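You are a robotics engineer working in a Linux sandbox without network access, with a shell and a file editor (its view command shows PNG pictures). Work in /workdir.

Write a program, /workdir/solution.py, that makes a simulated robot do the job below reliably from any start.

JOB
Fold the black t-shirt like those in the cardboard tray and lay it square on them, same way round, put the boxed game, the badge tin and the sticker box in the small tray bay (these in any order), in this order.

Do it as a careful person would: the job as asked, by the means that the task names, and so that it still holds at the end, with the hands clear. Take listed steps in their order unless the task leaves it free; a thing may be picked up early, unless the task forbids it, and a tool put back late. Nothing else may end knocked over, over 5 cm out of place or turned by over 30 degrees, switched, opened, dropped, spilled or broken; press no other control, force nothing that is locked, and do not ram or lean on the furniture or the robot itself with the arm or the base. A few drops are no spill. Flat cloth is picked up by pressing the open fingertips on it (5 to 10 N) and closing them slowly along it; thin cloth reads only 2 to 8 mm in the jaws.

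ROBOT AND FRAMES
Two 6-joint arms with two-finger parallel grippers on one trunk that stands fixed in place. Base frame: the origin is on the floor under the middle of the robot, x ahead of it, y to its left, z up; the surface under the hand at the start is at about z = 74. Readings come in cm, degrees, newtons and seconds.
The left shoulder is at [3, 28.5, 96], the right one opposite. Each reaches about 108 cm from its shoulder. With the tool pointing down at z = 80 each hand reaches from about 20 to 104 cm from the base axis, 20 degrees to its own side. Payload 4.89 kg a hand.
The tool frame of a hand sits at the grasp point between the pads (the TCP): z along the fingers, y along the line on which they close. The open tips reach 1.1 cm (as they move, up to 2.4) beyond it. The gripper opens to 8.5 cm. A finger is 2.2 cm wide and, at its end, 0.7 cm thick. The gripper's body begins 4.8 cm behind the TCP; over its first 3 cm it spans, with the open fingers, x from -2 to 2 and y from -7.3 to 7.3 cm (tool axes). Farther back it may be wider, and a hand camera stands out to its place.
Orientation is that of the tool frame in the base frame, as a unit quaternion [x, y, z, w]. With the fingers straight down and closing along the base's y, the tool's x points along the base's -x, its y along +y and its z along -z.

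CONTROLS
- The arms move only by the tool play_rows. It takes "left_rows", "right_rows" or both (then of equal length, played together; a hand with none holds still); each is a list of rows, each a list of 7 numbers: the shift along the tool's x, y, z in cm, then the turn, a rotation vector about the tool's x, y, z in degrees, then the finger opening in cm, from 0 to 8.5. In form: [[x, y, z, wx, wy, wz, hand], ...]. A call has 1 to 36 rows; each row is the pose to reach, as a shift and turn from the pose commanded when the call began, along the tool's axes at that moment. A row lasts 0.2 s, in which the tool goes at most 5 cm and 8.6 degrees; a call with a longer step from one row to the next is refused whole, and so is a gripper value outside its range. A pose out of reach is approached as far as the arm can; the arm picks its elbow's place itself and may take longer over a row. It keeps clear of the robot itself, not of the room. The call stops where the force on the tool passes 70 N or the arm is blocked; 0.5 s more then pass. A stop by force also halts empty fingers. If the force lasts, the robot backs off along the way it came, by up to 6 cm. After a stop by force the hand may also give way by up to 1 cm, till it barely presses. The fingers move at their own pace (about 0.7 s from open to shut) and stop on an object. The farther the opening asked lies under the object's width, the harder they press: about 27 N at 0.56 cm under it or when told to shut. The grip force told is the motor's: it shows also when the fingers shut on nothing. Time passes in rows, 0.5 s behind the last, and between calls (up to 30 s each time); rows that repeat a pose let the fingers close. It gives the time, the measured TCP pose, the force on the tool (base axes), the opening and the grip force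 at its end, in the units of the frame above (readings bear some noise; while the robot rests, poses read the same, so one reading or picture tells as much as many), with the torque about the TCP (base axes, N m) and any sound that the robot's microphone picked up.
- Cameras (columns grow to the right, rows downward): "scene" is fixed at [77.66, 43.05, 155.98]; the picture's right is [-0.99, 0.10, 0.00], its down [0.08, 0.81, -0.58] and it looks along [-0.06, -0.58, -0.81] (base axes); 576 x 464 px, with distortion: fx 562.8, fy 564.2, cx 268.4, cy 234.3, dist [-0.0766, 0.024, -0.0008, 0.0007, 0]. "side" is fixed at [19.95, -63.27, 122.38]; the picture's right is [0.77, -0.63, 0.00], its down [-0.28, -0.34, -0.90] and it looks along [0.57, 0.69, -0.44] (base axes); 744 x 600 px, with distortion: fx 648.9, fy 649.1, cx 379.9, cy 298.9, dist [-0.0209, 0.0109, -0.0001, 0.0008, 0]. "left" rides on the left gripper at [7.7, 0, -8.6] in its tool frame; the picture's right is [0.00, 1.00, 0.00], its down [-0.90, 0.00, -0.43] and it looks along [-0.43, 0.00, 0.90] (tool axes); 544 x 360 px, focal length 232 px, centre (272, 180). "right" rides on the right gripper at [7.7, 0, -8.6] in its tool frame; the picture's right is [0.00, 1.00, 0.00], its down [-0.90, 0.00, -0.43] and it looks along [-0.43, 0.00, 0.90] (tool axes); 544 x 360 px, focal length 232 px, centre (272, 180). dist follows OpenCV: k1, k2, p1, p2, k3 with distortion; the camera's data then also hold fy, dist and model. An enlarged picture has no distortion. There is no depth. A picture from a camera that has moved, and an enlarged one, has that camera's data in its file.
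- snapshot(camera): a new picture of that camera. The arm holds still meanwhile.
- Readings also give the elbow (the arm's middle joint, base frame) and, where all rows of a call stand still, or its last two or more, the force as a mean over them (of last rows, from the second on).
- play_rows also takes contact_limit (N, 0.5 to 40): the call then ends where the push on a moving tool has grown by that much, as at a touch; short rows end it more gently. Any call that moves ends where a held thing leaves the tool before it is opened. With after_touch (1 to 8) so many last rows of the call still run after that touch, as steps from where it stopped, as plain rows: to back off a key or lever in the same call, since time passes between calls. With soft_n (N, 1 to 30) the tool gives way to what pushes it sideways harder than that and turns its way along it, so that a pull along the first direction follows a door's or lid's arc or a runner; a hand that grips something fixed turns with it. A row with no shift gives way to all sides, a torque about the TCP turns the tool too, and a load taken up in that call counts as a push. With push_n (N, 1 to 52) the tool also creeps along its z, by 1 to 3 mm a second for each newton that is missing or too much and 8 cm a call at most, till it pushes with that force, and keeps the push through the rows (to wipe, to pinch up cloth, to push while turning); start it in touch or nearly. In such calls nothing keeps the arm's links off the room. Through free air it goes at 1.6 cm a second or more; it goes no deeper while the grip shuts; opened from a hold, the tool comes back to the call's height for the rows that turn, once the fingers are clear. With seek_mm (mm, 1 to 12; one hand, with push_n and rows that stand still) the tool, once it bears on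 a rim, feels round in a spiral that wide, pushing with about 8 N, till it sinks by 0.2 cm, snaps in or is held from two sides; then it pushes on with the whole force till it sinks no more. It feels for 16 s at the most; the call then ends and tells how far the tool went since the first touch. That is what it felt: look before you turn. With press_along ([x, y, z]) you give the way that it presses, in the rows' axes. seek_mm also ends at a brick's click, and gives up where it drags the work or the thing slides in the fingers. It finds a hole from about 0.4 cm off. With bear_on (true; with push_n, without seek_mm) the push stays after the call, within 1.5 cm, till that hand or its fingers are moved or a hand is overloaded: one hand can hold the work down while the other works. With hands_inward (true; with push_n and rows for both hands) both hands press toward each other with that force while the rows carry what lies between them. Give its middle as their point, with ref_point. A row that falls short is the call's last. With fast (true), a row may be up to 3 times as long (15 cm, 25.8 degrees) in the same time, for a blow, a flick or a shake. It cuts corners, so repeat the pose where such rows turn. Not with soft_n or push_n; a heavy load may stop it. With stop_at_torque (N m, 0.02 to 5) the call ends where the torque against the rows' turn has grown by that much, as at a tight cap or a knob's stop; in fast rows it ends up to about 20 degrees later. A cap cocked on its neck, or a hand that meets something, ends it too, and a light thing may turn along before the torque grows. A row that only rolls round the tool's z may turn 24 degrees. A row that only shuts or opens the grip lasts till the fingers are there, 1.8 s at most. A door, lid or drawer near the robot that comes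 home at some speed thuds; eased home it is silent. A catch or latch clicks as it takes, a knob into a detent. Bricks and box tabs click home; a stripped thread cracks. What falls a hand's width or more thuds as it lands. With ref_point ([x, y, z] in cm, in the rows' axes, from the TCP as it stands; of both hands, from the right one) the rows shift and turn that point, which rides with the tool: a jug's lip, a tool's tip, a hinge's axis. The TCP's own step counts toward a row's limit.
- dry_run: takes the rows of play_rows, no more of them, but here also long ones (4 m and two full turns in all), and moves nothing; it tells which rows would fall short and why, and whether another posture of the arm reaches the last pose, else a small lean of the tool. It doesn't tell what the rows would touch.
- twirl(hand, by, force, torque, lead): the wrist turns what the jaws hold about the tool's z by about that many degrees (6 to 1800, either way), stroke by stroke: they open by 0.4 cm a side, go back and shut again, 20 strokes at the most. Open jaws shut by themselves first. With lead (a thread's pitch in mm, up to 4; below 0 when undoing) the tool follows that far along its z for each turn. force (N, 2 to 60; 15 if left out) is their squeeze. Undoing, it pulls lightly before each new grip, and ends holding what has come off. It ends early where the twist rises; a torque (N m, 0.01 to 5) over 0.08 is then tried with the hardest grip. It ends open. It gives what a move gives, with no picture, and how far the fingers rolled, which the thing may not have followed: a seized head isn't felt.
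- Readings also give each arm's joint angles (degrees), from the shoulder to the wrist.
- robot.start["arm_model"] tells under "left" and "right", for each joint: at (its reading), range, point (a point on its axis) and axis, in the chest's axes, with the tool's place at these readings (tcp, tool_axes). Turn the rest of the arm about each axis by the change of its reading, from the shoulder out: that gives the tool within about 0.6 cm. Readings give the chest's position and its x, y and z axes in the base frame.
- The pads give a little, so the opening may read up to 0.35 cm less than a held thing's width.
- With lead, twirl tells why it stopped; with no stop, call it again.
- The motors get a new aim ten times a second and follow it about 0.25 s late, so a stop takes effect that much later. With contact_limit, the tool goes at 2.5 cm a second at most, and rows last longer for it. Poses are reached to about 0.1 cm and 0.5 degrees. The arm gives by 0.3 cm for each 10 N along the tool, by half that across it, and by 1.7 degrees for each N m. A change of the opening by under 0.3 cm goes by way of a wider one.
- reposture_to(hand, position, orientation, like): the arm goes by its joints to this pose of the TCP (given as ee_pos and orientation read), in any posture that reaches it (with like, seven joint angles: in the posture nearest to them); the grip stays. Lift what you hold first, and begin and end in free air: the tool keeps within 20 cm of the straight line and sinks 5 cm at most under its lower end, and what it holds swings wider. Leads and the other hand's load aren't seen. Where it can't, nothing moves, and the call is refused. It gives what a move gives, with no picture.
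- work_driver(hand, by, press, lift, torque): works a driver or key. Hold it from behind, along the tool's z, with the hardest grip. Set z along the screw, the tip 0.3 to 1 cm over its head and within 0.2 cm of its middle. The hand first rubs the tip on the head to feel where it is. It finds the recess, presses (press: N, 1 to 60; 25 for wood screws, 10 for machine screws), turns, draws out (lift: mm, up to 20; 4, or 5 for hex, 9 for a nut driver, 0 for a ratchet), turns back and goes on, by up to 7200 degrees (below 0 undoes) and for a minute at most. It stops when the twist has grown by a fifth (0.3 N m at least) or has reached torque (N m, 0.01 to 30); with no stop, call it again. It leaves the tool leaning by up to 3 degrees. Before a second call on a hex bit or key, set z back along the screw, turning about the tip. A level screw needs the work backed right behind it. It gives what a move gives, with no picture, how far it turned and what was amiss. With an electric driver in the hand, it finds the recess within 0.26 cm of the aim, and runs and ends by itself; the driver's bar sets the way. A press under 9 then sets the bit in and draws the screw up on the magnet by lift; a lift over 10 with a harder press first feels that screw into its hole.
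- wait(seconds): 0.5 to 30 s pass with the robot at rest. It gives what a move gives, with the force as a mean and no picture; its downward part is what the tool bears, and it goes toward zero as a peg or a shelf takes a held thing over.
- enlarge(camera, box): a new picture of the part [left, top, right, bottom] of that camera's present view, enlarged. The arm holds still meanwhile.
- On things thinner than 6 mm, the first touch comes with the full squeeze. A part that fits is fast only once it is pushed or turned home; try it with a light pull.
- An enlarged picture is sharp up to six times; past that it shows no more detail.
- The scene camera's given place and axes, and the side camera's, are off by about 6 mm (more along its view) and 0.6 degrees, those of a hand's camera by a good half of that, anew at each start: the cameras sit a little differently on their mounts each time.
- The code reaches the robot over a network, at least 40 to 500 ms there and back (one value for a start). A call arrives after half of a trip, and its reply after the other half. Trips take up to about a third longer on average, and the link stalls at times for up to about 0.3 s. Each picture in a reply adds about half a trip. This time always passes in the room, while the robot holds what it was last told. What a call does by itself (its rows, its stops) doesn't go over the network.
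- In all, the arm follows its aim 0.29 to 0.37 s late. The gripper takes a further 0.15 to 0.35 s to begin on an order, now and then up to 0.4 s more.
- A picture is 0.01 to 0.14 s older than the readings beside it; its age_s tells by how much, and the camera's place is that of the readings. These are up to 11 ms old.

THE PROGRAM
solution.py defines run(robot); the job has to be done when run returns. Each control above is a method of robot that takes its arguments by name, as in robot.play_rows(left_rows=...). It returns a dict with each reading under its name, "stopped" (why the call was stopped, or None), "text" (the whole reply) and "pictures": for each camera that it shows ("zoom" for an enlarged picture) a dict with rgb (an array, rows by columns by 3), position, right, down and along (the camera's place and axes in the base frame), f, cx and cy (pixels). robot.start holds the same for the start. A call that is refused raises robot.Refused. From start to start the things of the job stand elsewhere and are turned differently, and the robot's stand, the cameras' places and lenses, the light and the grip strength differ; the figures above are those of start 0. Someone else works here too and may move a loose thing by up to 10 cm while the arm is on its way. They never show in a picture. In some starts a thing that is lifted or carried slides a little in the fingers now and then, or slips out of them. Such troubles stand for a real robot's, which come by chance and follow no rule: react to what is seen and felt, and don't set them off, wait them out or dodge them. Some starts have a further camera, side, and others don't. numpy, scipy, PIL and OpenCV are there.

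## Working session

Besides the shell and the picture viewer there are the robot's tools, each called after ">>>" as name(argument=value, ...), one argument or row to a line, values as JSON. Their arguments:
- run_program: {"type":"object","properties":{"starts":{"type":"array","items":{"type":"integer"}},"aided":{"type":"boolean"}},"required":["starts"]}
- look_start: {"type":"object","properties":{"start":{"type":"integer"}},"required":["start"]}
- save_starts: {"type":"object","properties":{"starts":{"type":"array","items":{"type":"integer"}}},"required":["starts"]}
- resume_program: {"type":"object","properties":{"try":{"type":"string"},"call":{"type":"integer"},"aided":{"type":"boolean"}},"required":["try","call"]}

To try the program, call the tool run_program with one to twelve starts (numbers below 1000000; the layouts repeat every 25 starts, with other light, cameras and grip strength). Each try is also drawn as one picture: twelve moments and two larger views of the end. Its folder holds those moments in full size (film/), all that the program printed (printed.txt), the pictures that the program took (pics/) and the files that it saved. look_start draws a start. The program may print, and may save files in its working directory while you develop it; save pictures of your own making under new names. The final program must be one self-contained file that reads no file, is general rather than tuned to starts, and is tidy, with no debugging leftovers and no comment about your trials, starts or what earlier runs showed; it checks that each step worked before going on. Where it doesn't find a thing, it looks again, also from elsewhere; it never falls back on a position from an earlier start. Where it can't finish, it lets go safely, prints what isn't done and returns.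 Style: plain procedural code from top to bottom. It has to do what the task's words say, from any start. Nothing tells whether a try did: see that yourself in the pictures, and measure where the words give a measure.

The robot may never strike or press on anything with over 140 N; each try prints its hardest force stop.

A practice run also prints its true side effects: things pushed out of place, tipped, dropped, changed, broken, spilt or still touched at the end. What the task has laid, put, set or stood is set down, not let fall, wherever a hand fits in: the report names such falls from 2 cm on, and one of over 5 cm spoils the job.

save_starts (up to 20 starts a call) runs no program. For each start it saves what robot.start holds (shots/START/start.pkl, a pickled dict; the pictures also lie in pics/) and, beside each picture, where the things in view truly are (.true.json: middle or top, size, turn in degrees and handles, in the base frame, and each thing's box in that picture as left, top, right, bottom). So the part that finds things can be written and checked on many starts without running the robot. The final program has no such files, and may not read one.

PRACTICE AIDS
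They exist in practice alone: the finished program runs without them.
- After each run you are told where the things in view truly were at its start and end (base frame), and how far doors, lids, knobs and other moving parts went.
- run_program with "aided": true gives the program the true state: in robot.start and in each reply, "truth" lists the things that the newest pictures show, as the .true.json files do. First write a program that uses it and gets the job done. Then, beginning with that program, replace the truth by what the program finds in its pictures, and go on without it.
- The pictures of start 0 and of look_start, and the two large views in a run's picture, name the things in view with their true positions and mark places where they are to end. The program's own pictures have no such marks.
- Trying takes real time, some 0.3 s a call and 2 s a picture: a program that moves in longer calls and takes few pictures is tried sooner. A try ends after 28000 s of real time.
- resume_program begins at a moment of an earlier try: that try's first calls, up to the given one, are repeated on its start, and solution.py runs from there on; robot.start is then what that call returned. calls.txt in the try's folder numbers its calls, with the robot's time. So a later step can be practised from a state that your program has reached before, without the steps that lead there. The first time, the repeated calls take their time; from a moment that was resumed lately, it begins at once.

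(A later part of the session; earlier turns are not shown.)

```bash
cd /workdir && cat dev/vis.py dev/shirtvis.py && cat dev/e4.py
```

```text
# ---------------------------------------------------------------- cameras and maps

CELL = 0.25
MAP_FROM = np.array([10.0, -100.0])
MAP_SHAPE = (400, 640)


def project(picture, points):
    rel = np.asarray(points, float) - picture["position"]
    depth = np.maximum(rel @ picture["along"], 1e-3)
    return np.stack([picture["cx"] + picture["f"] * (rel @ picture["right"]) / depth,
                     picture["cy"] + picture["f"] * (rel @ picture["down"]) / depth], -1) - 0.5


def to_place(cells):
    """From (row, column) of a map to (x, y) on the table."""
    return np.asarray(cells, float) * CELL + MAP_FROM


def to_cell(places):
    return (np.asarray(places, float) - MAP_FROM) / CELL


GRID = to_place(np.moveaxis(np.indices(MAP_SHAPE), 0, -1))


def plan_view(picture, height=0.0):
    """The picture as a map of the level that lies this high over the table, and which cells it shows."""
    pixels = project(picture, np.dstack([GRID, np.full(MAP_SHAPE, TABLE + height)])).astype(np.float32)
    colours = cv2.remap(np.ascontiguousarray(picture["rgb"]), pixels, None, cv2.INTER_LINEAR)
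    free = picture.get("free", np.ones(picture["rgb"].shape[:2], np.uint8))
    return colours, cv2.remap(free * np.uint8(255), pixels, None, cv2.INTER_LINEAR) == 255


def disc(radius):
    size = 2 * int(round(radius / CELL)) + 1
    return cv2.getStructuringElement(cv2.MORPH_ELLIPSE, (size, size))


def grown(mask, radius):
    return cv2.dilate(mask.astype(np.uint8), disc(radius)) > 0


def shrunk(mask, radius):
    return cv2.erode(mask.astype(np.uint8), disc(radius)) > 0


def patches(mask, least):
    """The connected parts of a mask that cover at least so many square cm, the largest first."""
    count, labels, stats, _ = cv2.connectedComponentsWithStats(mask.astype(np.uint8), connectivity=4)
    order = sorted(range(1, count), key=lambda k: -stats[k, 4])
    return [labels == k for k in order if stats[k, 4] * CELL ** 2 >= least]


def outline(mask):
    contours, _ = cv2.findContours(mask.astype(np.uint8), cv2.RETR_EXTERNAL, cv2.CHAIN_APPROX_NONE)
    return to_place(max(contours, key=len)[:, 0, ::-1])


def tints(colours):
    """Blue against red, green against both, and the brightness of red, all as logarithms."""
    red, green, blue = np.moveaxis(np.log(cv2.GaussianBlur(colours.astype(np.float32), (0, 0), 0.8) + 4.0), -1, 0)
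    return blue - red, green - (red + blue) / 2, red


def depth_map(mask):
    """How far each cell lies inside the mask, in cm; negative outside."""
    inside = cv2.distanceTransform(mask.astype(np.uint8), cv2.DIST_L2, 5)
    outside = cv2.distanceTransform((~mask).astype(np.uint8), cv2.DIST_L2, 5)
    return np.where(mask, inside - 0.5, 0.5 - outside) * CELL


def sample(values, places):
    return ndimage.map_coordinates(values, np.moveaxis(to_cell(places), -1, 0), order=1, mode="nearest")


def placed(points, pose):
    """Points given along and to the left of a pose (x, y, heading), as places on the table."""
    along = towards(pose[2])
    return np.asarray(pose[:2]) + np.asarray(points, float) @ np.array([along, left_of(along)])


def seen_from(places, pose):
    along = towards(pose[2])
    return (np.asarray(places, float) - pose[:2]) @ np.array([along, left_of(along)]).T


def traced(*corners):
    """Points along a line through the corners, and their mirror images."""
    half = np.vstack([np.linspace(a, b, int(np.linalg.norm(np.subtract(b, a))) + 2)
                      for a, b in zip(corners, corners[1:])])
    return np.vstack([half, half * (1, -1)])


def fit_edge(depth, points, pose):
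    """Moves a pose till the points lie on the edge of a mask; gives the pose and the mean miss in cm."""
    result = optimize.least_squares(lambda change: sample(depth, placed(points, pose + change - 1)), np.ones(3),
                                    loss="cauchy", f_scale=0.5, diff_step=0.05, x_scale=[1, 1, 3], max_nfev=20)
    return pose + result.x - 1, float(np.mean(np.minimum(np.abs(result.fun), 3.0)))


# ---------------------------------------------------------------- seeing the shirt

SHIRT_LENGTH = 43.3
SHIRT_HALF = 15.5
HEM_EDGE = traced((0, 0), (0, SHIRT_HALF), (16, SHIRT_HALF))
NECK_EDGE = traced((-1.3, 0), (-1.1, 3), (0, 5.2), (-1.7, 6.8), (-2.6, 9))
SHOULDER_EDGE = traced((-1.3, 0), (-1.1, 3), (0, 5.2), (-1.7, 6.8), (-4.5, 14))


def find_hem(mask):
    """The middle of the hem, headed towards the neck, if the hem lies open."""
    depth = depth_map(mask)
    corners = cv2.approxPolyDP(outline(mask).astype(np.float32), 1.0, True)[:, 0].astype(float)
    guesses = [np.append((a + b) / 2, heading(b - a) + 90) for a in corners for b in corners
               if 23 < np.linalg.norm(b - a) < 35]
    guesses.sort(key=lambda pose: np.abs(sample(depth, placed(HEM_EDGE, pose))).mean())
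    fits = [fit_edge(depth, HEM_EDGE, pose) for pose in guesses[:3]]
    fits = [(pose, miss) for pose, miss in fits if miss < 0.9 and sample(depth, placed([(8, 0)], pose))[0] > 5]
    log('hem', *[(np.round(p, 1).tolist(), round(m, 2)) for p, m in fits])  #DBG
    return min(fits, key=lambda fit: fit[1])[0] if fits else None


def edge_at(mask, pose, along, side):
    """How far the mask reaches to one side (+1 left, -1 right) of a pose's axis, at that place along it."""
    offsets = np.arange(0, 30, CELL)
    inside = sample(mask.astype(np.float32), placed(np.c_[np.full(len(offsets), along), side * offsets], pose)) > 0.5
    return float(offsets[inside].max()) if inside.any() else 0.0

def look(robot, centre, name):
    eye = np.array([54.0, centre[1]])
    turn = tool(0, 10.4 - np.degrees(np.arctan2(centre[0] - 48, 70)), 180)
    routes = {"right": [here("right", (0, 0, max(0, 86 - place_of("right")[2]))), (at(eye, 60), turn, 8.5)]}
    park = tip_pose(at((48, 10), 38), tool(0), 4.0)
    if np.linalg.norm(place_of("left") - park[0]) > 2:
        routes["left"] = [here("left", (0, 0, max(0, 86 - place_of("left")[2]))), park]
    travel(robot, routes)
    r = note(robot.enlarge(camera="right", box=[111, 0, 433, 213]))
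    dbg_dump(name, r["pictures"]["zoom"]); dbg_shirt()
    return shirt_mask(r["pictures"]["zoom"], centre)

def shirt_mask(pic, centre):
    colours, seen = plan_view(pic, 0.4)
    blue, green, light = tints(colours)
    area = seen & (np.abs(GRID - centre) < (25, 27)).all(axis=2)
    mat = area & (blue > np.percentile(blue[area], 80) - 0.15)
    b0, l0 = np.median(blue[mat]), np.median(light[mat])
    m = area & (blue < b0 - 0.23) & (blue > b0 - 0.75) & (light < l0 + 0.3)
    return ndimage.binary_fill_holes(patches(grown(shrunk(m, 0.5), 0.5), 50)[0])

def pinch(robot, grips, opening=4.0, level=0.0, hover=8, clear=0.9):
    travel(robot, {h: [tip_pose(at(p, level + hover), turn, opening)] for h, (p, turn, v) in grips.items()})
    move(robot, {h: [tip_pose(at(p, level + clear), turn, opening)] for h, (p, turn, v) in grips.items()}, step=3.0)
    steps = [(0.8, 0.02), (0.6, 0.2), (0.4, 0.4), (0, 0.6), (0, 0.9), (0, 0.92)]
    move(robot, {h: [here(h)] * int(2 + 2 * clear) + [here(h, np.append(v, 0) * opening / 2 * k + (0.02 * i, 0, 0), opening * w) for i, (w, k) in enumerate(steps, 1)] for h, (p, turn, v) in grips.items()}, push_n=6)
    weak = [h for h in grips if state["now"][h + "_finger_force"] < 14]
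    if weak:
        move(robot, {h: [here(h, (0.03, 0, 0), max(0.32, width_of(h) - 0.1)), here(h, (0.06, 0, 0), max(0.32, width_of(h) - 0.1)), here(h, (0.03, 0, 0.1), 0), here(h, (0, 0, 0.2), 0)] for h in weak})

def let_go(robot, hands, opening=4.0, away=(0, 0)):
    move(robot, {h: [here(h, opening=opening), here(h, (*away, 0.5), opening), here(h, (*away, 3), opening), here(h, (*away, 7.5), opening)] for h in hands})

def spread(robot, a, b, off):
    phi = heading(b - a)
    pinch(robot, {"left": (b, tool(phi - 180), (0, 0)), "right": (a, tool(phi), (0, 0))}, hover=14)
    m = np.array([53.0 + 0.4 * off[0], -21 + off[1]])
    tl, tr = tool(0, 35, -80), tool(150, 42, 0)
    move(robot, {"left": [here("left", (0, 0, 15)), tip_pose(at(m - (14, 0), 40), tl, 0)], "right": [here("right", (0, 0, 15)), tip_pose(at(m + (14, 0), 40), tool(150, 25, 0), 0)]})
    move(robot, {"left": [here("left", (-8, 0, 0))], "right": [tip_pose(at(m + (23, 0), 40), tool(150, 42, 0), 0)]}, step=0.5, contact_limit=2.5)
    half = min(np.linalg.norm(tips_of("left") - tips_of("right")) / 2 - 0.5, 22)
    move(robot, {"left": [tip_pose(at(m + (-half, 0), 29), tl, 0), tip_pose(at(m + (-half, -20), 11), tool(0, 55, -90), 0), tip_pose(at(m + (-half + 2, -31), 1.5), tool(0, 55, -90), 0)],
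                 "right": [tip_pose(at(m + (half, 0), 29), tr, 0), tip_pose(at(m + (half, -20), 11), tool(140, 38, 0), 0), tip_pose(at(m + (half - 2, -31), 1.5), tool(135, 35, -20), 0)]}, step=3.5)
    let_go(robot, HANDS, 2.5)

def lay(robot, hem, h0, h1, off):
    u = unit(h0 - h1)
    yaw = wrap(heading(u), 180)
    lean = next(k for k in range(0, 40, 3) if k > 26 or arm_at("left", *tip_pose(at(h0, 8), tool(yaw, k, yaw), 4)[:2])[0] < 79)
    pinch(robot, {"left": (h0, tool(yaw, lean, yaw), (0, 0)), "right": (h1, tool(yaw), (0, 0))}, hover=10)
    half = np.linalg.norm(h0 - h1) / 2 + 0.25
    yaw += wrap(90 - heading(u))
    x0, yc = max(27.0, 26 + off[0]), -40 + off[1]
    mid = np.array([42.0, yc + 6])
    v = unit(u + (0, 1)); m1 = (mid + (h0 + h1) / 2) / 2
    L = lambda p, z, lean, to: tip_pose(at(p, z), tool(yaw, lean, to), 0)
    move(robot, {"left": [tip_pose(at(m1 + half * v, 16), reaching_tool("left", at(m1 + half * v, 16), yaw - wrap(90 - heading(v))), 0), L(mid + (0, half), 32, 10, -70)] + [L((x0, yc + half), 48, 25, -110)] * 4,
                 "right": [tip_pose(at(m1 - half * v, 16), tool(yaw - wrap(90 - heading(v))), 0), L(mid - (0, half), 32, 15, 200)] + [L((x0, yc - half), 48, 40, 200)] * 4})
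    move(robot, {"left": [L((x0, yc + half), 40, 25, -110), L((x0 + 20, yc + half), 21, 20, -70), L((x0 + 38, yc + half), 5, 22, -50), L((x0 + 43, yc + half), 1, 22, -50)],
                 "right": [L((x0, yc - half), 40, 40, 200), L((x0 + 20, yc - half), 21, 20, 200), L((x0 + 38, yc - half), 5, 0, 200), L((x0 + 43, yc - half), 0.8, 0, 200)]}, step=3.5)
    let_go(robot, HANDS, 3, (1.5, 0))

def fold_over(robot, mask, axis, side, picks, tilt):
    inward = -side * left_of(towards(axis[2]))
    grips, routes = {}, {}
    for hand, along in picks.items():
        edge = min(edge_at(mask, axis, along + d, side) for d in (-0.8, 0.8))
        yaw = axis[2] + 180
        grips[hand] = (placed((along, side * (edge - 0.3)), axis), tool(yaw), inward)
        r = edge - 0.3 - 1.6 - 9.0
        log('fold', side, along, edge, r)
        routes[hand] = []
        for a in (45, 90, 135, 180):
            p = at(placed((along, side * (9.0 + r * np.cos(np.radians(a)))), axis), 0.3 + a / 180 * 0.9 + 0.7 * r * np.sin(np.radians(a)))
            turn = tool(yaw, tilt * a / 180, heading(-inward)) if hand == "right" else reaching_tool(hand, p, yaw, int(a / 8))
            routes[hand].append(tip_pose(p, turn, 0))
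    pinch(robot, grips, 3.5)
    move(robot, routes, step=2.5)
    let_go(robot, picks, 2.5, 2 * inward)

def pair(pose, along, height, half, lean=(24, 0)):
    pl, pr = at(placed((along, half), pose), height), at(placed((along, -half), pose), height)
    tl = tool(pose[2] - 90, lean[0], pose[2] - 90)
    if arm_at("left", *tip_pose(pl, tl, 0)[:2])[0] > 78.5:
        tl = reaching_tool("left", pl, pose[2] - 70, lean[0])
    return tip_pose(pl, tl, 0), tip_pose(pr, tool(pose[2] + 90, lean[1], pose[2] + 90), 0)

def both(robot, pairs, **k):
    return move(robot, dict(zip(HANDS, zip(*pairs))), **k)

def run(robot):
    set_up(robot)
    c = np.array(_D['black t-shirt']['centre'][:2])
    off = np.round((c - (48.5, -31.5)) / 5) * 5
    variant = int(round(robot.start['left_ee_pos'][0] * 100)) % 4
    finish = int(round(robot.start['left_ee_pos'][1] * 100)) % 2
    log('variant', variant, finish, off)
    centre = np.array([52.0, -40.0]) + off
    P = outline(look(robot, centre, 'heap'))
    note(robot.snapshot(camera='left'))
    i, j = np.unravel_index(np.argmax(np.linalg.norm(P[:, None] - P[None], axis=2)), (len(P),) * 2)
    a, b = sorted([P[i], P[j]], key=lambda p: p[1])
    u = unit(b - a)
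    spread(robot, a + 1.5 * u, b - 1.5 * u, off)
    hem = find_hem(look(robot, centre, 'spread'))
    if hem is None: return
    t0 = np.array(_D['black t-shirt']['own_corners'])[0, :2]
    h0, h1 = sorted(placed([(0.2, 14.2), (0.2, -14.2)], hem), key=lambda p: np.linalg.norm(p - t0))
    lay(robot, hem, h0, h1, off)
    mask = look(robot, centre, 'laid')
    hem = find_hem(mask)
    neck, miss = fit_edge(depth_map(mask), SHOULDER_EDGE, np.append(placed((SHIRT_LENGTH, 0), hem), hem[2]))
    axis = np.append(hem[:2], heading(neck[:2] - hem[:2]))
    length = np.linalg.norm(neck[:2] - hem[:2])
    log('neck', neck, miss, axis, length)
    for side in (1, -1):
        top, low = length - 9.5, 2.0
        plan = [[{"right": top}, {"right": low}], [{"right": low}, {"right": top}], [{"right": top}, {"right": 5.0}], [{"right": top}, {"right": low}]][variant]
        if variant == 3 and side == -1: plan = [{"left": top, "right": low}]
        for picks in plan:
            fold_over(robot, mask, axis, side, picks, 0 if variant == 0 else 30)
            mask = look(robot, centre, 'fold')
    neck, miss = fit_edge(depth_map(mask), NECK_EDGE, neck)
    log('neck', neck, miss)
    strip = np.append(neck[:2], wrap(axis[2] + 180))
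    fwd = towards(strip[2]); half = 7.2
    pinch(robot, {h: (placed((2.2, s * half), strip), w[1], fwd) for h, s, w in zip(HANDS, (1, -1), pair(strip, 2.2, 0, half))}, 3.5)
    t = _D['folded black t-shirt']; stack = np.array([*t['centre'][:2], t['yaw'] + 90])
    if finish == 0:
        both(robot, [pair(strip, 6, 8, half), pair(strip, 20, 28, half), pair(strip, 25, 42, half), pair(strip, 25, 49, half)] + [pair(stack, 9, 49, half)] * 6, step=3.5)
        dbg_snap(robot, 'hang')
        both(robot, [pair(stack, 9, 43, half), pair(stack, -11.5, 24, half), pair(stack, -4, 20, half), pair(stack, 4, 12, half), pair(stack, 7.6, 6.3, half)], step=2.5)
        let_go(robot, HANDS, 2.5, 1.5 * towards(stack[2]))
    else:
        both(robot, [pair(strip, 7, 7, half), pair(strip, 15, 14, half), pair(strip, 24, 16, half), pair(strip, 35, 10, half), pair(strip, length - 2.0, 1.8, half)], step=3)
        let_go(robot, HANDS, 2.5, 1.5 * fwd)
        mask = look(robot, centre, 'half')
        grips = {}
        for h, s in zip(HANDS, (1, -1)):
            end = edge_at(mask, np.append(placed((25, 0), strip), strip[2] - 90), -s * half, 1) + 25
            p = placed((end - 0.8, s * half), strip)
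            turn = tool(strip[2] + 90, 15, strip[2] + 90)
            if h == "left":
                turn = next((t for t in [tool(strip[2] - y, k, strip[2] - y) for y, k in ((90, 20), (75, 22), (65, 26))] if reaches(h, *tip_pose(at(p, 6), t, 5)[:2])), tool(strip[2] - 60, 32, strip[2] - 60))
            grips[h] = (p, turn, -fwd)
        pinch(robot, grips, 5.0, clear=1.5)
        both(robot, [pair(strip, end - 6, 8, half), pair(strip, end - 16, 19, half), pair(strip, end - 20, 29, half)] + [pair(stack, -11.5, 29, half)] * 4, step=3.5)
        dbg_snap(robot, 'hang')
        both(robot, [pair(stack, -11.5, 24, half), pair(stack, -3, 18, half), pair(stack, 4.5, 11, half), pair(stack, 7.3, 6, half)], step=2.5)
        let_go(robot, HANDS, 3.5, 1.5 * towards(stack[2]))
    travel(robot, {"left": [here("left", (0, 0, 8)), (at(stack[:2] + (6, 0), 34), tool(0, 10, 180), 8.5)], "right": [here("right", (0, 0, 8)), (at((50, -35), 30), tool(0), 8.5)]})
    dbg_dump('end', note(robot.enlarge(camera="left", box=[111, 0, 433, 213]))["pictures"]["zoom"]); dbg_shirt()
```

>>> run_program(
  starts=[0,13,16,10,21,14,17,2,19,3,22,20],
  aided=true,
)

```text
start 0: the program ran to its end; ended at 135 s after 54 calls; force stops 0; side effects: none; picture: runs/007_start0/film.png
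truly, at the start (base frame, cm): black t-shirt middle [48.8, -30.6, 77.2], its own corners (two of the hem, then the upper outer ends) [[40.9, -31.1, 74.1], [48.1, -30.1, 74.1], [53.7, -40.4, 74.1], [43.3, -22.9, 74.1]], the middle of its top edge [57.2, -32.7, 74.5], 20% lying open; boxed game middle [85.4, 2.3, 77.7], turned 88.0 degrees; small tray bay top [65.3, -0.1, 74.4], turned -88.0 degrees; badge tin middle [78.1, 2.7, 75.3], turned 51.0 degrees; sticker box middle [77.3, 14.5, 75.5], turned 102.0 degrees; air blower middle [45.0, 24.5, 79.1], turned -90.0 degrees; swab tube middle [38.0, 24.5, 77.8], turned -90.0 degrees; contact fluid bottle middle [45.0, 32.0, 77.5], turned -90.0 degrees; folded black t-shirt middle [44.0, -1.3, 77.5], turned -87.0 degrees; care caddy middle [62.6, 32.0, 75.5], turned -90.0 degrees; stall tray middle [50.3, -0.6, 75.4], turned -88.0 degrees; folded black t-shirt middle [45.1, -0.7, 75.4], turned -89.0 degrees; contact eraser middle [38.0, 32.0, 76.3], turned -90.0 degrees; screen spray bottle middle [45.0, 39.5, 79.0], turned -90.0 degrees; green nozzle cap middle [34.7, 28.3, 74.9], turned 90.0 degrees; blue cap middle [31.5, 24.5, 75.4], turned 90.0 degrees
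truly, at the end (base frame, cm): black t-shirt middle [49.1, -41.7, 74.8], its own corners (two of the hem, then the upper outer ends) [[70.9, -38.8, 76.0], [70.5, -48.6, 76.1], [41.1, -43.0, 75.8], [38.3, -38.6, 75.7]], the middle of its top edge [29.4, -40.8, 74.2], 55% lying open; boxed game middle [85.4, 2.3, 77.7], turned 88.0 degrees; small tray bay top [65.3, -0.1, 74.4], turned -88.0 degrees; badge tin middle [78.1, 2.7, 75.3], turned 51.0 degrees; sticker box middle [77.3, 14.5, 75.5], turned 102.0 degrees; folded black t-shirt middle [44.0, -1.3, 77.5], turned -87.0 degrees; folded black t-shirt middle [45.1, -0.7, 75.4], turned -89.0 degrees; stall tray middle [50.3, -0.6, 75.4], turned -88.0 degrees; air blower middle [45.0, 24.5, 79.1], turned -90.0 degrees; swab tube middle [38.0, 24.5, 77.8], turned -90.0 degrees

start 13: the program ran to its end; ended at 154 s after 63 calls; force stops 0; side effects: none; picture: runs/007_start13/film.png
truly, at the start (base frame, cm): black t-shirt middle [48.8, -20.6, 77.2], its own corners (two of the hem, then the upper outer ends) [[40.9, -21.1, 74.1], [48.1, -20.1, 74.1], [53.7, -30.4, 74.1], [43.3, -12.9, 74.1]], the middle of its top edge [57.2, -22.7, 74.5], 20% lying open; boxed game middle [76.2, 16.4, 77.7], turned -77.0 degrees; small tray bay top [63.7, 7.0, 74.4], turned -90.0 degrees; badge tin middle [78.0, -0.8, 75.3], turned -33.0 degrees; sticker box middle [82.3, 29.8, 75.5], turned -42.0 degrees; care caddy middle [62.6, 42.0, 75.5], turned -90.0 degrees; air blower middle [45.0, 34.5, 79.1], turned -90.0 degrees; contact fluid bottle middle [45.0, 42.0, 77.5], turned -90.0 degrees; swab tube middle [38.0, 34.5, 77.8], turned -90.0 degrees; screen spray bottle middle [45.0, 49.5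, 79.0], turned -90.0 degrees; stall tray middle [48.7, 6.9, 75.4], turned -90.0 degrees; contact eraser middle [38.0, 42.0, 76.3], turned -90.0 degrees; folded black t-shirt middle [42.4, 6.5, 77.5], turned -89.0 degrees; folded black t-shirt middle [43.4, 6.9, 75.4], turned -91.0 degrees; green nozzle cap middle [34.7, 38.3, 74.9], turned 90.0 degrees; key brush middle [38.0, 49.5, 77.8], turned -90.0 degrees
truly, at the end (base frame, cm): black t-shirt middle [48.7, -28.7, 74.7], its own corners (two of the hem, then the upper outer ends) [[72.2, -21.7, 75.7], [70.1, -37.8, 74.7], [39.6, -25.6, 74.7], [40.0, -24.9, 76.2]], the middle of its top edge [28.9, -28.0, 74.3], 57% lying open; boxed game middle [76.2, 16.4, 77.7], turned -77.0 degrees; small tray bay top [63.7, 7.0, 74.4], turned -90.0 degrees; badge tin middle [78.0, -0.8, 75.3], turned -33.0 degrees; sticker box middle [82.3, 29.8, 75.5], turned -42.0 degrees; folded black t-shirt middle [42.4, 6.5, 77.5], turned -89.0 degrees; folded black t-shirt middle [43.4, 6.9, 75.4], turned -91.0 degrees; stall tray middle [48.7, 6.9, 75.4], turned -90.0 degrees; black thumb nut middle [66.3, -62.0, 79.2], turned -90.0 degrees; air blower middle [45.0, 34.5, 79.1], turned -90.0 degrees; swab tube middle [38.0, 34.5, 77.8], turned -90.0 degrees; tin shield middle [61.5, -68.2, 77.7], turned -90.0 degrees

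start 16: the program ran to its end; ended at 145 s after 60 calls; force stops 0; side effects: none; picture: runs/007_start16/film.png
truly, at the start (base frame, cm): black t-shirt middle [48.8, -25.6, 77.2], its own corners (two of the hem, then the upper outer ends) [[40.9, -26.1, 74.1], [48.1, -25.1, 74.1], [53.7, -35.4, 74.1], [43.3, -17.9, 74.1]], the middle of its top edge [57.2, -27.7, 74.5], 20% lying open; boxed game middle [79.4, -0.4, 77.7], turned 44.0 degrees; small tray bay top [66.3, 10.2, 74.4], turned -79.0 degrees; badge tin middle [82.1, 25.2, 75.3], turned 168.0 degrees; sticker box middle [82.1, 12.7, 75.5], turned -162.0 degrees; air blower middle [45.0, 29.5, 79.1], turned -90.0 degrees; contact fluid bottle middle [45.0, 37.0, 77.5], turned -90.0 degrees; care caddy middle [62.6, 37.0, 75.5], turned -90.0 degrees; swab tube middle [38.0, 29.5, 77.8], turned -90.0 degrees; screen spray bottle middle [45.0, 44.5, 79.0], turned -90.0 degrees; contact eraser middle [38.0, 37.0, 76.3], turned -90.0 degrees; folded black t-shirt middle [45.4, 5.7, 77.5], turned -78.0 degrees; key brush middle [38.0, 44.5, 77.8], turned -90.0 degrees; folded black t-shirt middle [46.5, 7.0, 75.4], turned -81.0 degrees; stall tray middle [51.5, 7.4, 75.4], turned -79.0 degrees; blue cap middle [31.5, 29.5, 75.4], turned 90.0 degrees
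truly, at the end (base frame, cm): black t-shirt middle [48.6, -35.4, 74.8], its own corners (two of the hem, then the upper outer ends) [[69.7, -31.2, 74.9], [69.5, -37.5, 75.7], [38.6, -39.5, 76.2], [40.3, -29.7, 75.4]], the middle of its top edge [28.8, -34.8, 75.1], 56% lying open; boxed game middle [79.4, -0.4, 77.7], turned 44.0 degrees; small tray bay top [66.3, 10.2, 74.4], turned -79.0 degrees; badge tin middle [82.1, 25.2, 75.3], turned 168.0 degrees; sticker box middle [82.1, 12.7, 75.5], turned -162.0 degrees; folded black t-shirt middle [45.4, 5.7, 77.5], turned -78.0 degrees; folded black t-shirt middle [46.5, 7.0, 75.4], turned -81.0 degrees; stall tray middle [51.5, 7.4, 75.4], turned -79.0 degrees; air blower middle [45.0, 29.5, 79.1], turned -90.0 degrees; swab tube middle [38.0, 29.5, 77.8], turned -90.0 degrees; black thumb nut middle [66.3, -67.0, 79.2], turned -90.0 degrees; contact fluid bottle middle [45.0, 37.0, 77.5], turned -90.0 degrees; blue cap middle [31.5, 29.5, 75.4], turned 90.0 degrees

start 10: the program ran to its end; ended at 154 s after 61 calls; force stops 0; side effects: none; picture: runs/007_start10/film.png
truly, at the start (base frame, cm): black t-shirt middle [43.2, -37.4, 77.2], its own corners (two of the hem, then the upper outer ends) [[51.1, -36.9, 74.1], [43.9, -37.9, 74.1], [38.3, -27.6, 74.1], [48.7, -45.1, 74.1]], the middle of its top edge [34.8, -35.3, 74.5], 20% lying open; boxed game middle [79.7, -0.9, 77.7], turned -74.0 degrees; small tray bay top [60.9, -0.8, 74.4], turned -85.0 degrees; badge tin middle [73.2, -2.0, 75.3], turned -100.0 degrees; sticker box middle [74.5, 11.6, 75.5], turned -10.0 degrees; air blower middle [40.0, 19.5, 79.1], turned -90.0 degrees; care caddy middle [57.6, 27.0, 75.5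], turned -90.0 degrees; contact fluid bottle middle [40.0, 27.0, 77.5], turned -90.0 degrees; swab tube middle [33.0, 19.5, 77.8], turned -90.0 degrees; screen spray bottle middle [40.0, 34.5, 79.0], turned -90.0 degrees; stall tray middle [45.9, -2.2, 75.4], turned -85.0 degrees; folded black t-shirt middle [39.7, -3.2, 77.5], turned -83.0 degrees; contact eraser middle [33.0, 27.0, 76.3], turned -90.0 degrees; folded black t-shirt middle [40.9, -2.3, 75.4], turned -86.0 degrees; key brush middle [33.0, 34.5, 77.8], turned -90.0 degrees; blue cap middle [26.5, 19.5, 75.4], turned 90.0 degrees
truly, at the end (base frame, cm): black t-shirt middle [49.2, -44.0, 74.8], its own corners (two of the hem, then the upper outer ends) [[70.3, -41.3, 75.4], [70.5, -52.2, 75.4], [41.8, -44.0, 74.7], [36.2, -39.7, 74.9]], the middle of its top edge [29.4, -42.7, 74.2], 55% lying open; boxed game middle [79.7, -0.9, 77.7], turned -74.0 degrees; small tray bay top [60.9, -0.8, 74.4], turned -85.0 degrees; badge tin middle [73.2, -2.0, 75.3], turned -100.0 degrees; sticker box middle [74.5, 11.6, 75.5], turned -10.0 degrees; folded black t-shirt middle [39.7, -3.2, 77.5], turned -83.0 degrees; folded black t-shirt middle [40.9, -2.3, 75.4], turned -86.0 degrees; stall tray middle [45.9, -2.2, 75.4], turned -85.0 degrees; air blower middle [40.0, 19.5, 79.1], turned -90.0 degrees; swab tube middle [33.0, 19.5, 77.8], turned -90.0 degrees; contact fluid bottle middle [40.0, 27.0, 77.5], turned -90.0 degrees; blue cap middle [26.5, 19.5, 75.4], turned 90.0 degrees

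start 21: the program ran to its end; ended at 153 s after 61 calls; force stops 0; side effects: none; picture: runs/007_start21/film.png
truly, at the start (base frame, cm): black t-shirt middle [53.8, -15.5, 77.2], its own corners (two of the hem, then the upper outer ends) [[45.9, -16.0, 74.1], [53.1, -15.1, 74.1], [58.8, -25.4, 74.1], [48.3, -7.9, 74.1]], the middle of its top edge [62.2, -17.7, 74.5], 20% lying open; boxed game middle [87.2, 28.2, 77.7], turned 137.0 degrees; small tray bay top [70.1, 20.8, 74.4], turned -90.0 degrees; badge tin middle [85.9, 15.8, 75.3], turned 73.0 degrees; sticker box middle [76.6, -1.3, 75.5], turned -94.0 degrees; care caddy middle [67.6, 47.0, 75.5], turned -90.0 degrees; air blower middle [50.0, 39.5, 79.1], turned -90.0 degrees; stall tray middle [55.1, 20.9, 75.4], turned -90.0 degrees; contact fluid bottle middle [50.0, 47.0, 77.5], turned -90.0 degrees; folded black t-shirt middle [48.8, 20.4, 77.5], turned -89.0 degrees; folded black t-shirt middle [49.8, 20.8, 75.4], turned -92.0 degrees; swab tube middle [43.0, 39.5, 77.8], turned -90.0 degrees; screen spray bottle middle [50.0, 54.5, 79.0], turned -90.0 degrees; contact eraser middle [43.0, 47.0, 76.3], turned -90.0 degrees; care kit leaflet middle [103.9, 37.0, 87.3], turned -90.0 degrees; green nozzle cap middle [39.7, 43.3, 74.9], turned 90.0 degrees
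truly, at the end (base frame, cm): black t-shirt middle [50.1, 19.6, 80.0], its own corners (two of the hem, then the upper outer ends) [[61.9, 26.4, 76.3], [59.7, 11.3, 74.6], [50.0, 20.0, 79.0], [47.5, 27.7, 80.4]], the middle of its top edge [57.7, 20.3, 80.7], 26% lying open; boxed game middle [87.2, 28.2, 77.7], turned 137.0 degrees; small tray bay top [70.1, 20.8, 74.4], turned -90.0 degrees; badge tin middle [85.9, 15.8, 75.3], turned 73.0 degrees; sticker box middle [76.6, -1.3, 75.5], turned -94.0 degrees; folded black t-shirt middle [48.8, 20.4, 77.5], turned -89.0 degrees; folded black t-shirt middle [49.8, 20.8, 75.4], turned -92.0 degrees; stall tray middle [55.1, 20.9, 75.4], turned -90.0 degrees; air blower middle [50.0, 39.5, 79.1], turned -90.0 degrees; swab tube middle [43.0, 39.5, 77.8], turned -90.0 degrees; black thumb nut middle [71.3, -57.0, 79.2], turned -90.0 degrees; contact fluid bottle middle [50.0, 47.0, 77.5], turned -90.0 degrees; blue cap middle [36.5, 39.5, 75.4], turned 90.0 degrees; tin shield middle [66.5, -63.2, 77.7], turned -90.0 degrees; green nozzle cap middle [39.7, 43.3, 74.9], turned 90.0 degrees; contact eraser middle [43.0, 47.0, 76.3], turned -90.0 degrees

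start 14: the program ran to its end; ended at 155 s after 69 calls; force stops 0; side effects: none; picture: runs/007_start14/film.png
truly, at the start (base frame, cm): black t-shirt middle [43.2, -27.4, 77.2], its own corners (two of the hem, then the upper outer ends) [[51.1, -26.9, 74.1], [43.9, -27.9, 74.1], [38.3, -17.6, 74.1], [48.7, -35.1, 74.1]], the middle of its top edge [34.8, -25.3, 74.5], 20% lying open; boxed game middle [69.4, -10.8, 77.7], turned -36.0 degrees; small tray bay top [59.8, 10.1, 74.4], turned -88.0 degrees; badge tin middle [77.2, 17.0, 75.3], turned -84.0 degrees; sticker box middle [72.8, 6.4, 75.5], turned 120.0 degrees; care caddy middle [57.6, 37.0, 75.5], turned -90.0 degrees; folded black t-shirt middle [38.5, 8.9, 77.5], turned -87.0 degrees; stall tray middle [44.8, 9.6, 75.4], turned -88.0 degrees; care kit leaflet middle [93.9, 27.0, 87.3], turned -90.0 degrees; folded black t-shirt middle [39.7, 9.5, 75.4], turned -89.0 degrees; contact fluid bottle middle [40.0, 37.0, 77.5], turned -90.0 degrees; air blower middle [40.0, 29.5, 79.1], turned -90.0 degrees; screen spray bottle middle [40.0, 44.5, 79.0], turned -90.0 degrees; grey washing tub middle [87.5, -21.4, 78.2], turned -96.0 degrees
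truly, at the end (base frame, cm): black t-shirt middle [33.8, 3.6, 79.1], its own corners (two of the hem, then the upper outer ends) [[41.2, 21.7, 74.6], [48.9, 5.7, 79.4], [34.7, -3.9, 78.1], [32.0, -4.3, 80.0]], the middle of its top edge [30.9, -10.6, 74.2], 41% lying open; boxed game middle [69.4, -10.8, 77.7], turned -36.0 degrees; small tray bay top [59.8, 10.1, 74.4], turned -88.0 degrees; badge tin middle [77.2, 17.0, 75.3], turned -84.0 degrees; sticker box middle [72.8, 6.4, 75.5], turned 120.0 degrees; folded black t-shirt middle [38.5, 8.9, 77.5], turned -87.0 degrees; folded black t-shirt middle [39.7, 9.5, 75.4], turned -89.0 degrees; stall tray middle [44.8, 9.6, 75.4], turned -88.0 degrees; air blower middle [40.0, 29.5, 79.1], turned -90.0 degrees; swab tube middle [33.0, 29.5, 77.8], turned -90.0 degrees; contact fluid bottle middle [40.0, 37.0, 77.5], turned -90.0 degrees; blue cap middle [26.5, 29.5, 75.4], turned 90.0 degrees; black thumb nut middle [61.3, -67.0, 79.2], turned -90.0 degrees; green nozzle cap middle [29.7, 33.3, 74.9], turned 90.0 degrees; contact eraser middle [33.0, 37.0, 76.3], turned -90.0 degrees; care caddy middle [57.6, 37.0, 75.5], turned -90.0 degrees

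start 17: the program ran to its end; ended at 163 s after 68 calls; force stops 0; side effects: none; picture: runs/007_start17/film.png
truly, at the start (base frame, cm): black t-shirt middle [43.8, -30.5, 77.2], its own corners (two of the hem, then the upper outer ends) [[35.9, -31.0, 74.1], [43.1, -30.1, 74.1], [48.8, -40.4, 74.1], [38.3, -22.9, 74.1]], the middle of its top edge [52.2, -32.7, 74.5], 20% lying open; boxed game middle [73.3, -0.9, 77.7], turned -133.0 degrees; small tray bay top [59.0, 3.0, 74.4], turned -88.0 degrees; badge tin middle [70.9, -14.9, 75.3], turned -139.0 degrees; sticker box middle [77.2, 13.2, 75.5], turned -39.0 degrees; care caddy middle [57.6, 32.0, 75.5], turned -90.0 degrees; air blower middle [40.0, 24.5, 79.1], turned -90.0 degrees; contact fluid bottle middle [40.0, 32.0, 77.5], turned -90.0 degrees; stall tray middle [44.0, 2.5, 75.4], turned -88.0 degrees; screen spray bottle middle [40.0, 39.5, 79.0], turned -90.0 degrees; swab tube middle [33.0, 24.5, 77.8], turned -90.0 degrees; care kit leaflet middle [93.9, 22.0, 87.3], turned -90.0 degrees; grey washing tub middle [89.6, -24.2, 78.2], turned -89.0 degrees; folded black t-shirt middle [37.7, 1.8, 77.5], turned -87.0 degrees; folded black t-shirt middle [38.9, 2.4, 75.4], turned -89.0 degrees; contact eraser middle [33.0, 32.0, 76.3], turned -90.0 degrees
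truly, at the end (base frame, cm): black t-shirt middle [33.2, -4.7, 79.0], its own corners (two of the hem, then the upper outer ends) [[43.1, 13.0, 75.2], [47.1, -5.4, 79.5], [29.3, -8.2, 78.8], [28.0, -9.4, 79.3]], the middle of its top edge [28.3, -18.1, 74.2], 39% lying open; boxed game middle [73.3, -0.9, 77.7], turned -133.0 degrees; small tray bay top [59.0, 3.0, 74.4], turned -88.0 degrees; badge tin middle [70.9, -14.9, 75.3], turned -139.0 degrees; sticker box middle [77.2, 13.2, 75.5], turned -39.0 degrees; folded black t-shirt middle [37.7, 1.8, 77.5], turned -87.0 degrees; folded black t-shirt middle [38.9, 2.4, 75.4], turned -89.0 degrees; stall tray middle [44.0, 2.5, 75.4], turned -88.0 degrees; air blower middle [40.0, 24.5, 79.1], turned -90.0 degrees; swab tube middle [33.0, 24.5, 77.8], turned -90.0 degrees; blue cap middle [26.5, 24.5, 75.4], turned 90.0 degrees; contact fluid bottle middle [40.0, 32.0, 77.5], turned -90.0 degrees; green nozzle cap middle [29.7, 28.3, 74.9], turned 90.0 degrees

start 2: the program ran to its end; ended at 164 s after 69 calls; force stops 0; side effects: none; picture: runs/007_start2/film.png
truly, at the start (base frame, cm): black t-shirt middle [43.2, -32.4, 77.2], its own corners (two of the hem, then the upper outer ends) [[51.1, -31.9, 74.1], [43.9, -32.9, 74.1], [38.3, -22.6, 74.1], [48.7, -40.1, 74.1]], the middle of its top edge [34.8, -30.3, 74.5], 20% lying open; boxed game middle [71.5, -13.6, 77.7], turned -75.0 degrees; small tray bay top [60.4, 5.3, 74.4], turned -85.0 degrees; badge tin middle [75.5, 7.6, 75.3], turned -64.0 degrees; sticker box middle [75.9, -0.4, 75.5], turned 46.0 degrees; care caddy middle [57.6, 32.0, 75.5], turned -90.0 degrees; care kit leaflet middle [93.9, 22.0, 87.3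], turned -90.0 degrees; air blower middle [40.0, 24.5, 79.1], turned -90.0 degrees; contact fluid bottle middle [40.0, 32.0, 77.5], turned -90.0 degrees; screen spray bottle middle [40.0, 39.5, 79.0], turned -90.0 degrees; grey washing tub middle [92.5, -17.9, 78.2], turned -90.0 degrees; swab tube middle [33.0, 24.5, 77.8], turned -90.0 degrees; stall tray middle [45.5, 4.1, 75.4], turned -85.0 degrees; contact eraser middle [33.0, 32.0, 76.3], turned -90.0 degrees; key brush middle [33.0, 39.5, 77.8], turned -90.0 degrees
truly, at the end (base frame, cm): black t-shirt middle [35.1, -2.1, 79.0], its own corners (two of the hem, then the upper outer ends) [[47.5, 7.7, 80.0], [49.7, 0.9, 80.3], [35.5, -8.1, 80.3], [23.1, -4.7, 78.3]], the middle of its top edge [28.6, -16.2, 74.2], 42% lying open; boxed game middle [71.5, -13.6, 77.7], turned -75.0 degrees; small tray bay top [60.4, 5.3, 74.4], turned -85.0 degrees; badge tin middle [75.5, 7.6, 75.3], turned -64.0 degrees; sticker box middle [75.9, -0.4, 75.5], turned 46.0 degrees; folded black t-shirt middle [39.2, 3.1, 77.5], turned -84.0 degrees; folded black t-shirt middle [40.4, 3.9, 75.4], turned -87.0 degrees; stall tray middle [45.5, 4.1, 75.4], turned -85.0 degrees; air blower middle [40.0, 24.5, 79.1], turned -90.0 degrees; swab tube middle [33.0, 24.5, 77.8], turned -90.0 degrees; contact fluid bottle middle [40.0, 32.0, 77.5], turned -90.0 degrees; blue cap middle [26.5, 24.5, 75.4], turned 90.0 degrees; green nozzle cap middle [29.7, 28.3, 74.9], turned 90.0 degrees; contact eraser middle [33.0, 32.0, 76.3], turned -90.0 degrees; care caddy middle [57.6, 32.0, 75.5], turned -90.0 degrees

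start 19: the program ran to its end; ended at 159 s after 69 calls; force stops 0; side effects: none; picture: runs/007_start19/film.png
truly, at the start (base frame, cm): black t-shirt middle [48.8, -35.6, 77.2], its own corners (two of the hem, then the upper outer ends) [[40.9, -36.1, 74.1], [48.1, -35.1, 74.1], [53.7, -45.4, 74.1], [43.3, -27.9, 74.1]], the middle of its top edge [57.2, -37.7, 74.5], 20% lying open; boxed game middle [79.6, 9.6, 77.7], turned -74.0 degrees; small tray bay top [68.3, -5.4, 74.4], turned -89.0 degrees; badge tin middle [79.9, -18.9, 75.3], turned -4.0 degrees; sticker box middle [81.1, 0.7, 75.5], turned 90.0 degrees; air blower middle [45.0, 19.5, 79.1], turned -90.0 degrees; contact fluid bottle middle [45.0, 27.0, 77.5], turned -90.0 degrees; swab tube middle [38.0, 19.5, 77.8], turned -90.0 degrees; care caddy middle [62.6, 27.0, 75.5], turned -90.0 degrees; screen spray bottle middle [45.0, 34.5, 79.0], turned -90.0 degrees; contact eraser middle [38.0, 27.0, 76.3], turned -90.0 degrees; folded black t-shirt middle [47.0, -6.2, 77.5], turned -88.0 degrees; folded black t-shirt middle [48.0, -5.7, 75.4], turned -90.0 degrees; green nozzle cap middle [34.7, 23.3, 74.9], turned 90.0 degrees; stall tray middle [53.3, -5.7, 75.4], turned -89.0 degrees; key brush middle [38.0, 34.5, 77.8], turned -90.0 degrees
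truly, at the end (base frame, cm): black t-shirt middle [41.3, -10.6, 78.9], its own corners (two of the hem, then the upper outer ends) [[53.8, -1.9, 80.8], [54.6, -9.2, 81.2], [39.9, -18.9, 77.8], [33.6, -11.3, 78.4]], the middle of its top edge [32.4, -22.0, 74.2], 42% lying open; boxed game middle [79.6, 9.6, 77.7], turned -74.0 degrees; small tray bay top [68.3, -5.4, 74.4], turned -89.0 degrees; badge tin middle [79.9, -18.9, 75.3], turned -4.0 degrees; sticker box middle [81.1, 0.7, 75.5], turned 90.0 degrees; folded black t-shirt middle [47.0, -6.2, 77.5], turned -88.0 degrees; folded black t-shirt middle [48.0, -5.7, 75.4], turned -90.0 degrees; stall tray middle [53.3, -5.7, 75.4], turned -89.0 degrees; air blower middle [45.0, 19.5, 79.1], turned -90.0 degrees; swab tube middle [38.0, 19.5, 77.8], turned -90.0 degrees

start 3: the program ran to its end; ended at 176 s after 69 calls; force stops 0; side effects: none; picture: runs/007_start3/film.png
truly, at the start (base frame, cm): black t-shirt middle [43.2, -27.4, 77.2], its own corners (two of the hem, then the upper outer ends) [[51.1, -26.9, 74.1], [43.9, -27.9, 74.1], [38.3, -17.6, 74.1], [48.7, -35.1, 74.1]], the middle of its top edge [34.8, -25.3, 74.5], 20% lying open; boxed game middle [76.5, 11.8, 77.7], turned 97.0 degrees; small tray bay top [59.6, 4.7, 74.4], turned -92.0 degrees; badge tin middle [74.7, 2.6, 75.3], turned 59.0 degrees; sticker box middle [72.6, -7.6, 75.5], turned 125.0 degrees; care caddy middle [57.6, 37.0, 75.5], turned -90.0 degrees; air blower middle [40.0, 29.5, 79.1], turned -90.0 degrees; contact fluid bottle middle [40.0, 37.0, 77.5], turned -90.0 degrees; screen spray bottle middle [40.0, 44.5, 79.0], turned -90.0 degrees; care kit leaflet middle [93.9, 27.0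, 87.3], turned -90.0 degrees; folded black t-shirt middle [38.3, 5.1, 77.5], turned -91.0 degrees; swab tube middle [33.0, 29.5, 77.8], turned -90.0 degrees; stall tray middle [44.6, 5.3, 75.4], turned -92.0 degrees; folded black t-shirt middle [39.3, 5.3, 75.4], turned -94.0 degrees; contact eraser middle [33.0, 37.0, 76.3], turned -90.0 degrees
truly, at the end (base frame, cm): black t-shirt middle [34.2, -1.5, 78.9], its own corners (two of the hem, then the upper outer ends) [[46.5, 13.7, 79.9], [47.6, -0.9, 81.0], [33.9, -6.4, 80.5], [31.1, -7.2, 78.2]], the middle of its top edge [29.7, -16.2, 74.2], 41% lying open; boxed game middle [76.5, 11.8, 77.7], turned 97.0 degrees; small tray bay top [59.6, 4.7, 74.4], turned -92.0 degrees; badge tin middle [74.7, 2.6, 75.3], turned 59.0 degrees; sticker box middle [72.6, -7.6, 75.5], turned 125.0 degrees; folded black t-shirt middle [38.3, 5.1, 77.5], turned -91.0 degrees; folded black t-shirt middle [39.3, 5.3, 75.4], turned -94.0 degrees; stall tray middle [44.6, 5.3, 75.4], turned -92.0 degrees; air blower middle [40.0, 29.5, 79.1], turned -90.0 degrees; swab tube middle [33.0, 29.5, 77.8], turned -90.0 degrees; black thumb nut middle [61.3, -67.0, 79.2], turned -90.0 degrees; blue cap middle [26.5, 29.5, 75.4], turned 90.0 degrees; contact fluid bottle middle [40.0, 37.0, 77.5], turned -90.0 degrees

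start 22: the program ran to its end; ended at 153 s after 62 calls; force stops 0; side effects: none; picture: runs/007_start22/film.png
truly, at the start (base frame, cm): black t-shirt middle [48.2, -22.4, 77.2], its own corners (two of the hem, then the upper outer ends) [[56.1, -21.9, 74.1], [48.9, -22.9, 74.1], [43.3, -12.6, 74.1], [53.7, -30.1, 74.1]], the middle of its top edge [39.8, -20.3, 74.5], 20% lying open; boxed game middle [76.9, 9.3, 77.7], turned -119.0 degrees; small tray bay top [65.3, 12.5, 74.4], turned -90.0 degrees; badge tin middle [78.9, 24.9, 75.3], turned -5.0 degrees; sticker box middle [79.0, 0.1, 75.5], turned -38.0 degrees; air blower middle [45.0, 34.5, 79.1], turned -90.0 degrees; contact fluid bottle middle [45.0, 42.0, 77.5], turned -90.0 degrees; care caddy middle [62.6, 42.0, 75.5], turned -90.0 degrees; swab tube middle [38.0, 34.5, 77.8], turned -90.0 degrees; screen spray bottle middle [45.0, 49.5, 79.0], turned -90.0 degrees; contact eraser middle [38.0, 42.0, 76.3], turned -90.0 degrees; folded black t-shirt middle [44.0, 12.0, 77.5], turned -89.0 degrees; stall tray middle [50.3, 12.5, 75.4], turned -90.0 degrees; key brush middle [38.0, 49.5, 77.8], turned -90.0 degrees; folded black t-shirt middle [45.0, 12.4, 75.4], turned -91.0 degrees; green nozzle cap middle [34.7, 38.3, 74.9], turned 90.0 degrees
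truly, at the end (base frame, cm): black t-shirt middle [38.4, 6.6, 78.9], its own corners (two of the hem, then the upper outer ends) [[50.7, 15.5, 79.4], [52.3, 3.5, 79.4], [38.4, 0.0, 80.1], [32.1, 2.2, 78.7]], the middle of its top edge [30.3, -7.2, 74.2], 42% lying open; boxed game middle [76.9, 9.3, 77.7], turned -119.0 degrees; small tray bay top [65.3, 12.5, 74.4], turned -90.0 degrees; badge tin middle [78.9, 24.9, 75.3], turned -5.0 degrees; sticker box middle [79.0, 0.1, 75.5], turned -38.0 degrees; folded black t-shirt middle [44.0, 12.0, 77.5], turned -89.0 degrees; folded black t-shirt middle [45.0, 12.4, 75.4], turned -91.0 degrees; stall tray middle [50.3, 12.5, 75.4], turned -90.0 degrees; air blower middle [45.0, 34.5, 79.1], turned -90.0 degrees; swab tube middle [38.0, 34.5, 77.8], turned -90.0 degrees; black thumb nut middle [66.3, -62.0, 79.2], turned -90.0 degrees; contact fluid bottle middle [45.0, 42.0, 77.5], turned -90.0 degrees; blue cap middle [31.5, 34.5, 75.4], turned 90.0 degrees; tin shield middle [61.5, -68.2, 77.7], turned -90.0 degrees; green nozzle cap middle [34.7, 38.3, 74.9], turned 90.0 degrees

start 20: the program ran to its end; ended at 151 s after 63 calls; force stops 0; side effects: none; picture: runs/007_start20/film.png
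truly, at the start (base frame, cm): black t-shirt middle [48.8, -20.6, 77.2], its own corners (two of the hem, then the upper outer ends) [[40.9, -21.1, 74.1], [48.1, -20.1, 74.1], [53.7, -30.4, 74.1], [43.3, -12.9, 74.1]], the middle of its top edge [57.2, -22.7, 74.5], 20% lying open; boxed game middle [80.9, 12.2, 77.7], turned 111.0 degrees; small tray bay top [64.6, 12.4, 74.4], turned -92.0 degrees; badge tin middle [78.0, 20.6, 75.3], turned 163.0 degrees; sticker box middle [79.7, -2.7, 75.5], turned -132.0 degrees; air blower middle [45.0, 34.5, 79.1], turned -90.0 degrees; folded black t-shirt middle [43.3, 12.7, 77.5], turned -91.0 degrees; stall tray middle [49.6, 12.9, 75.4], turned -92.0 degrees; folded black t-shirt middle [44.3, 12.9, 75.4], turned -93.0 degrees; swab tube middle [38.0, 34.5, 77.8], turned -90.0 degrees; contact fluid bottle middle [45.0, 42.0, 77.5], turned -90.0 degrees; care caddy middle [62.6, 42.0, 75.5], turned -90.0 degrees; contact eraser middle [38.0, 42.0, 76.3], turned -90.0 degrees; screen spray bottle middle [45.0, 49.5, 79.0], turned -90.0 degrees; green nozzle cap middle [34.7, 38.3, 74.9], turned 90.0 degrees; blue cap middle [31.5, 34.5, 75.4], turned 90.0 degrees
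truly, at the end (base frame, cm): black t-shirt middle [36.9, 4.4, 78.4], its own corners (two of the hem, then the upper outer ends) [[52.5, 18.8, 80.3], [45.7, 7.0, 78.7], [34.7, 0.5, 78.1], [31.4, 1.8, 78.2]], the middle of its top edge [30.8, -9.2, 74.2], 40% lying open; boxed game middle [80.9, 12.2, 77.7], turned 111.0 degrees; small tray bay top [64.6, 12.4, 74.4], turned -92.0 degrees; badge tin middle [78.0, 20.6, 75.3], turned 163.0 degrees; sticker box middle [79.7, -2.7, 75.5], turned -132.0 degrees; folded black t-shirt middle [43.3, 12.7, 77.5], turned -91.0 degrees; folded black t-shirt middle [44.3, 12.9, 75.4], turned -93.0 degrees; stall tray middle [49.6, 12.9, 75.4], turned -92.0 degrees; air blower middle [45.0, 34.5, 79.1], turned -90.0 degrees; swab tube middle [38.0, 34.5, 77.8], turned -90.0 degrees; black thumb nut middle [66.3, -62.0, 79.2], turned -90.0 degrees; blue cap middle [31.5, 34.5, 75.4], turned 90.0 degrees; contact fluid bottle middle [45.0, 42.0, 77.5], turned -90.0 degrees; tin shield middle [61.5, -68.2, 77.7], turned -90.0 degrees; green nozzle cap middle [34.7, 38.3, 74.9], turned 90.0 degrees; contact eraser middle [38.0, 42.0, 76.3], turned -90.0 degrees
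```

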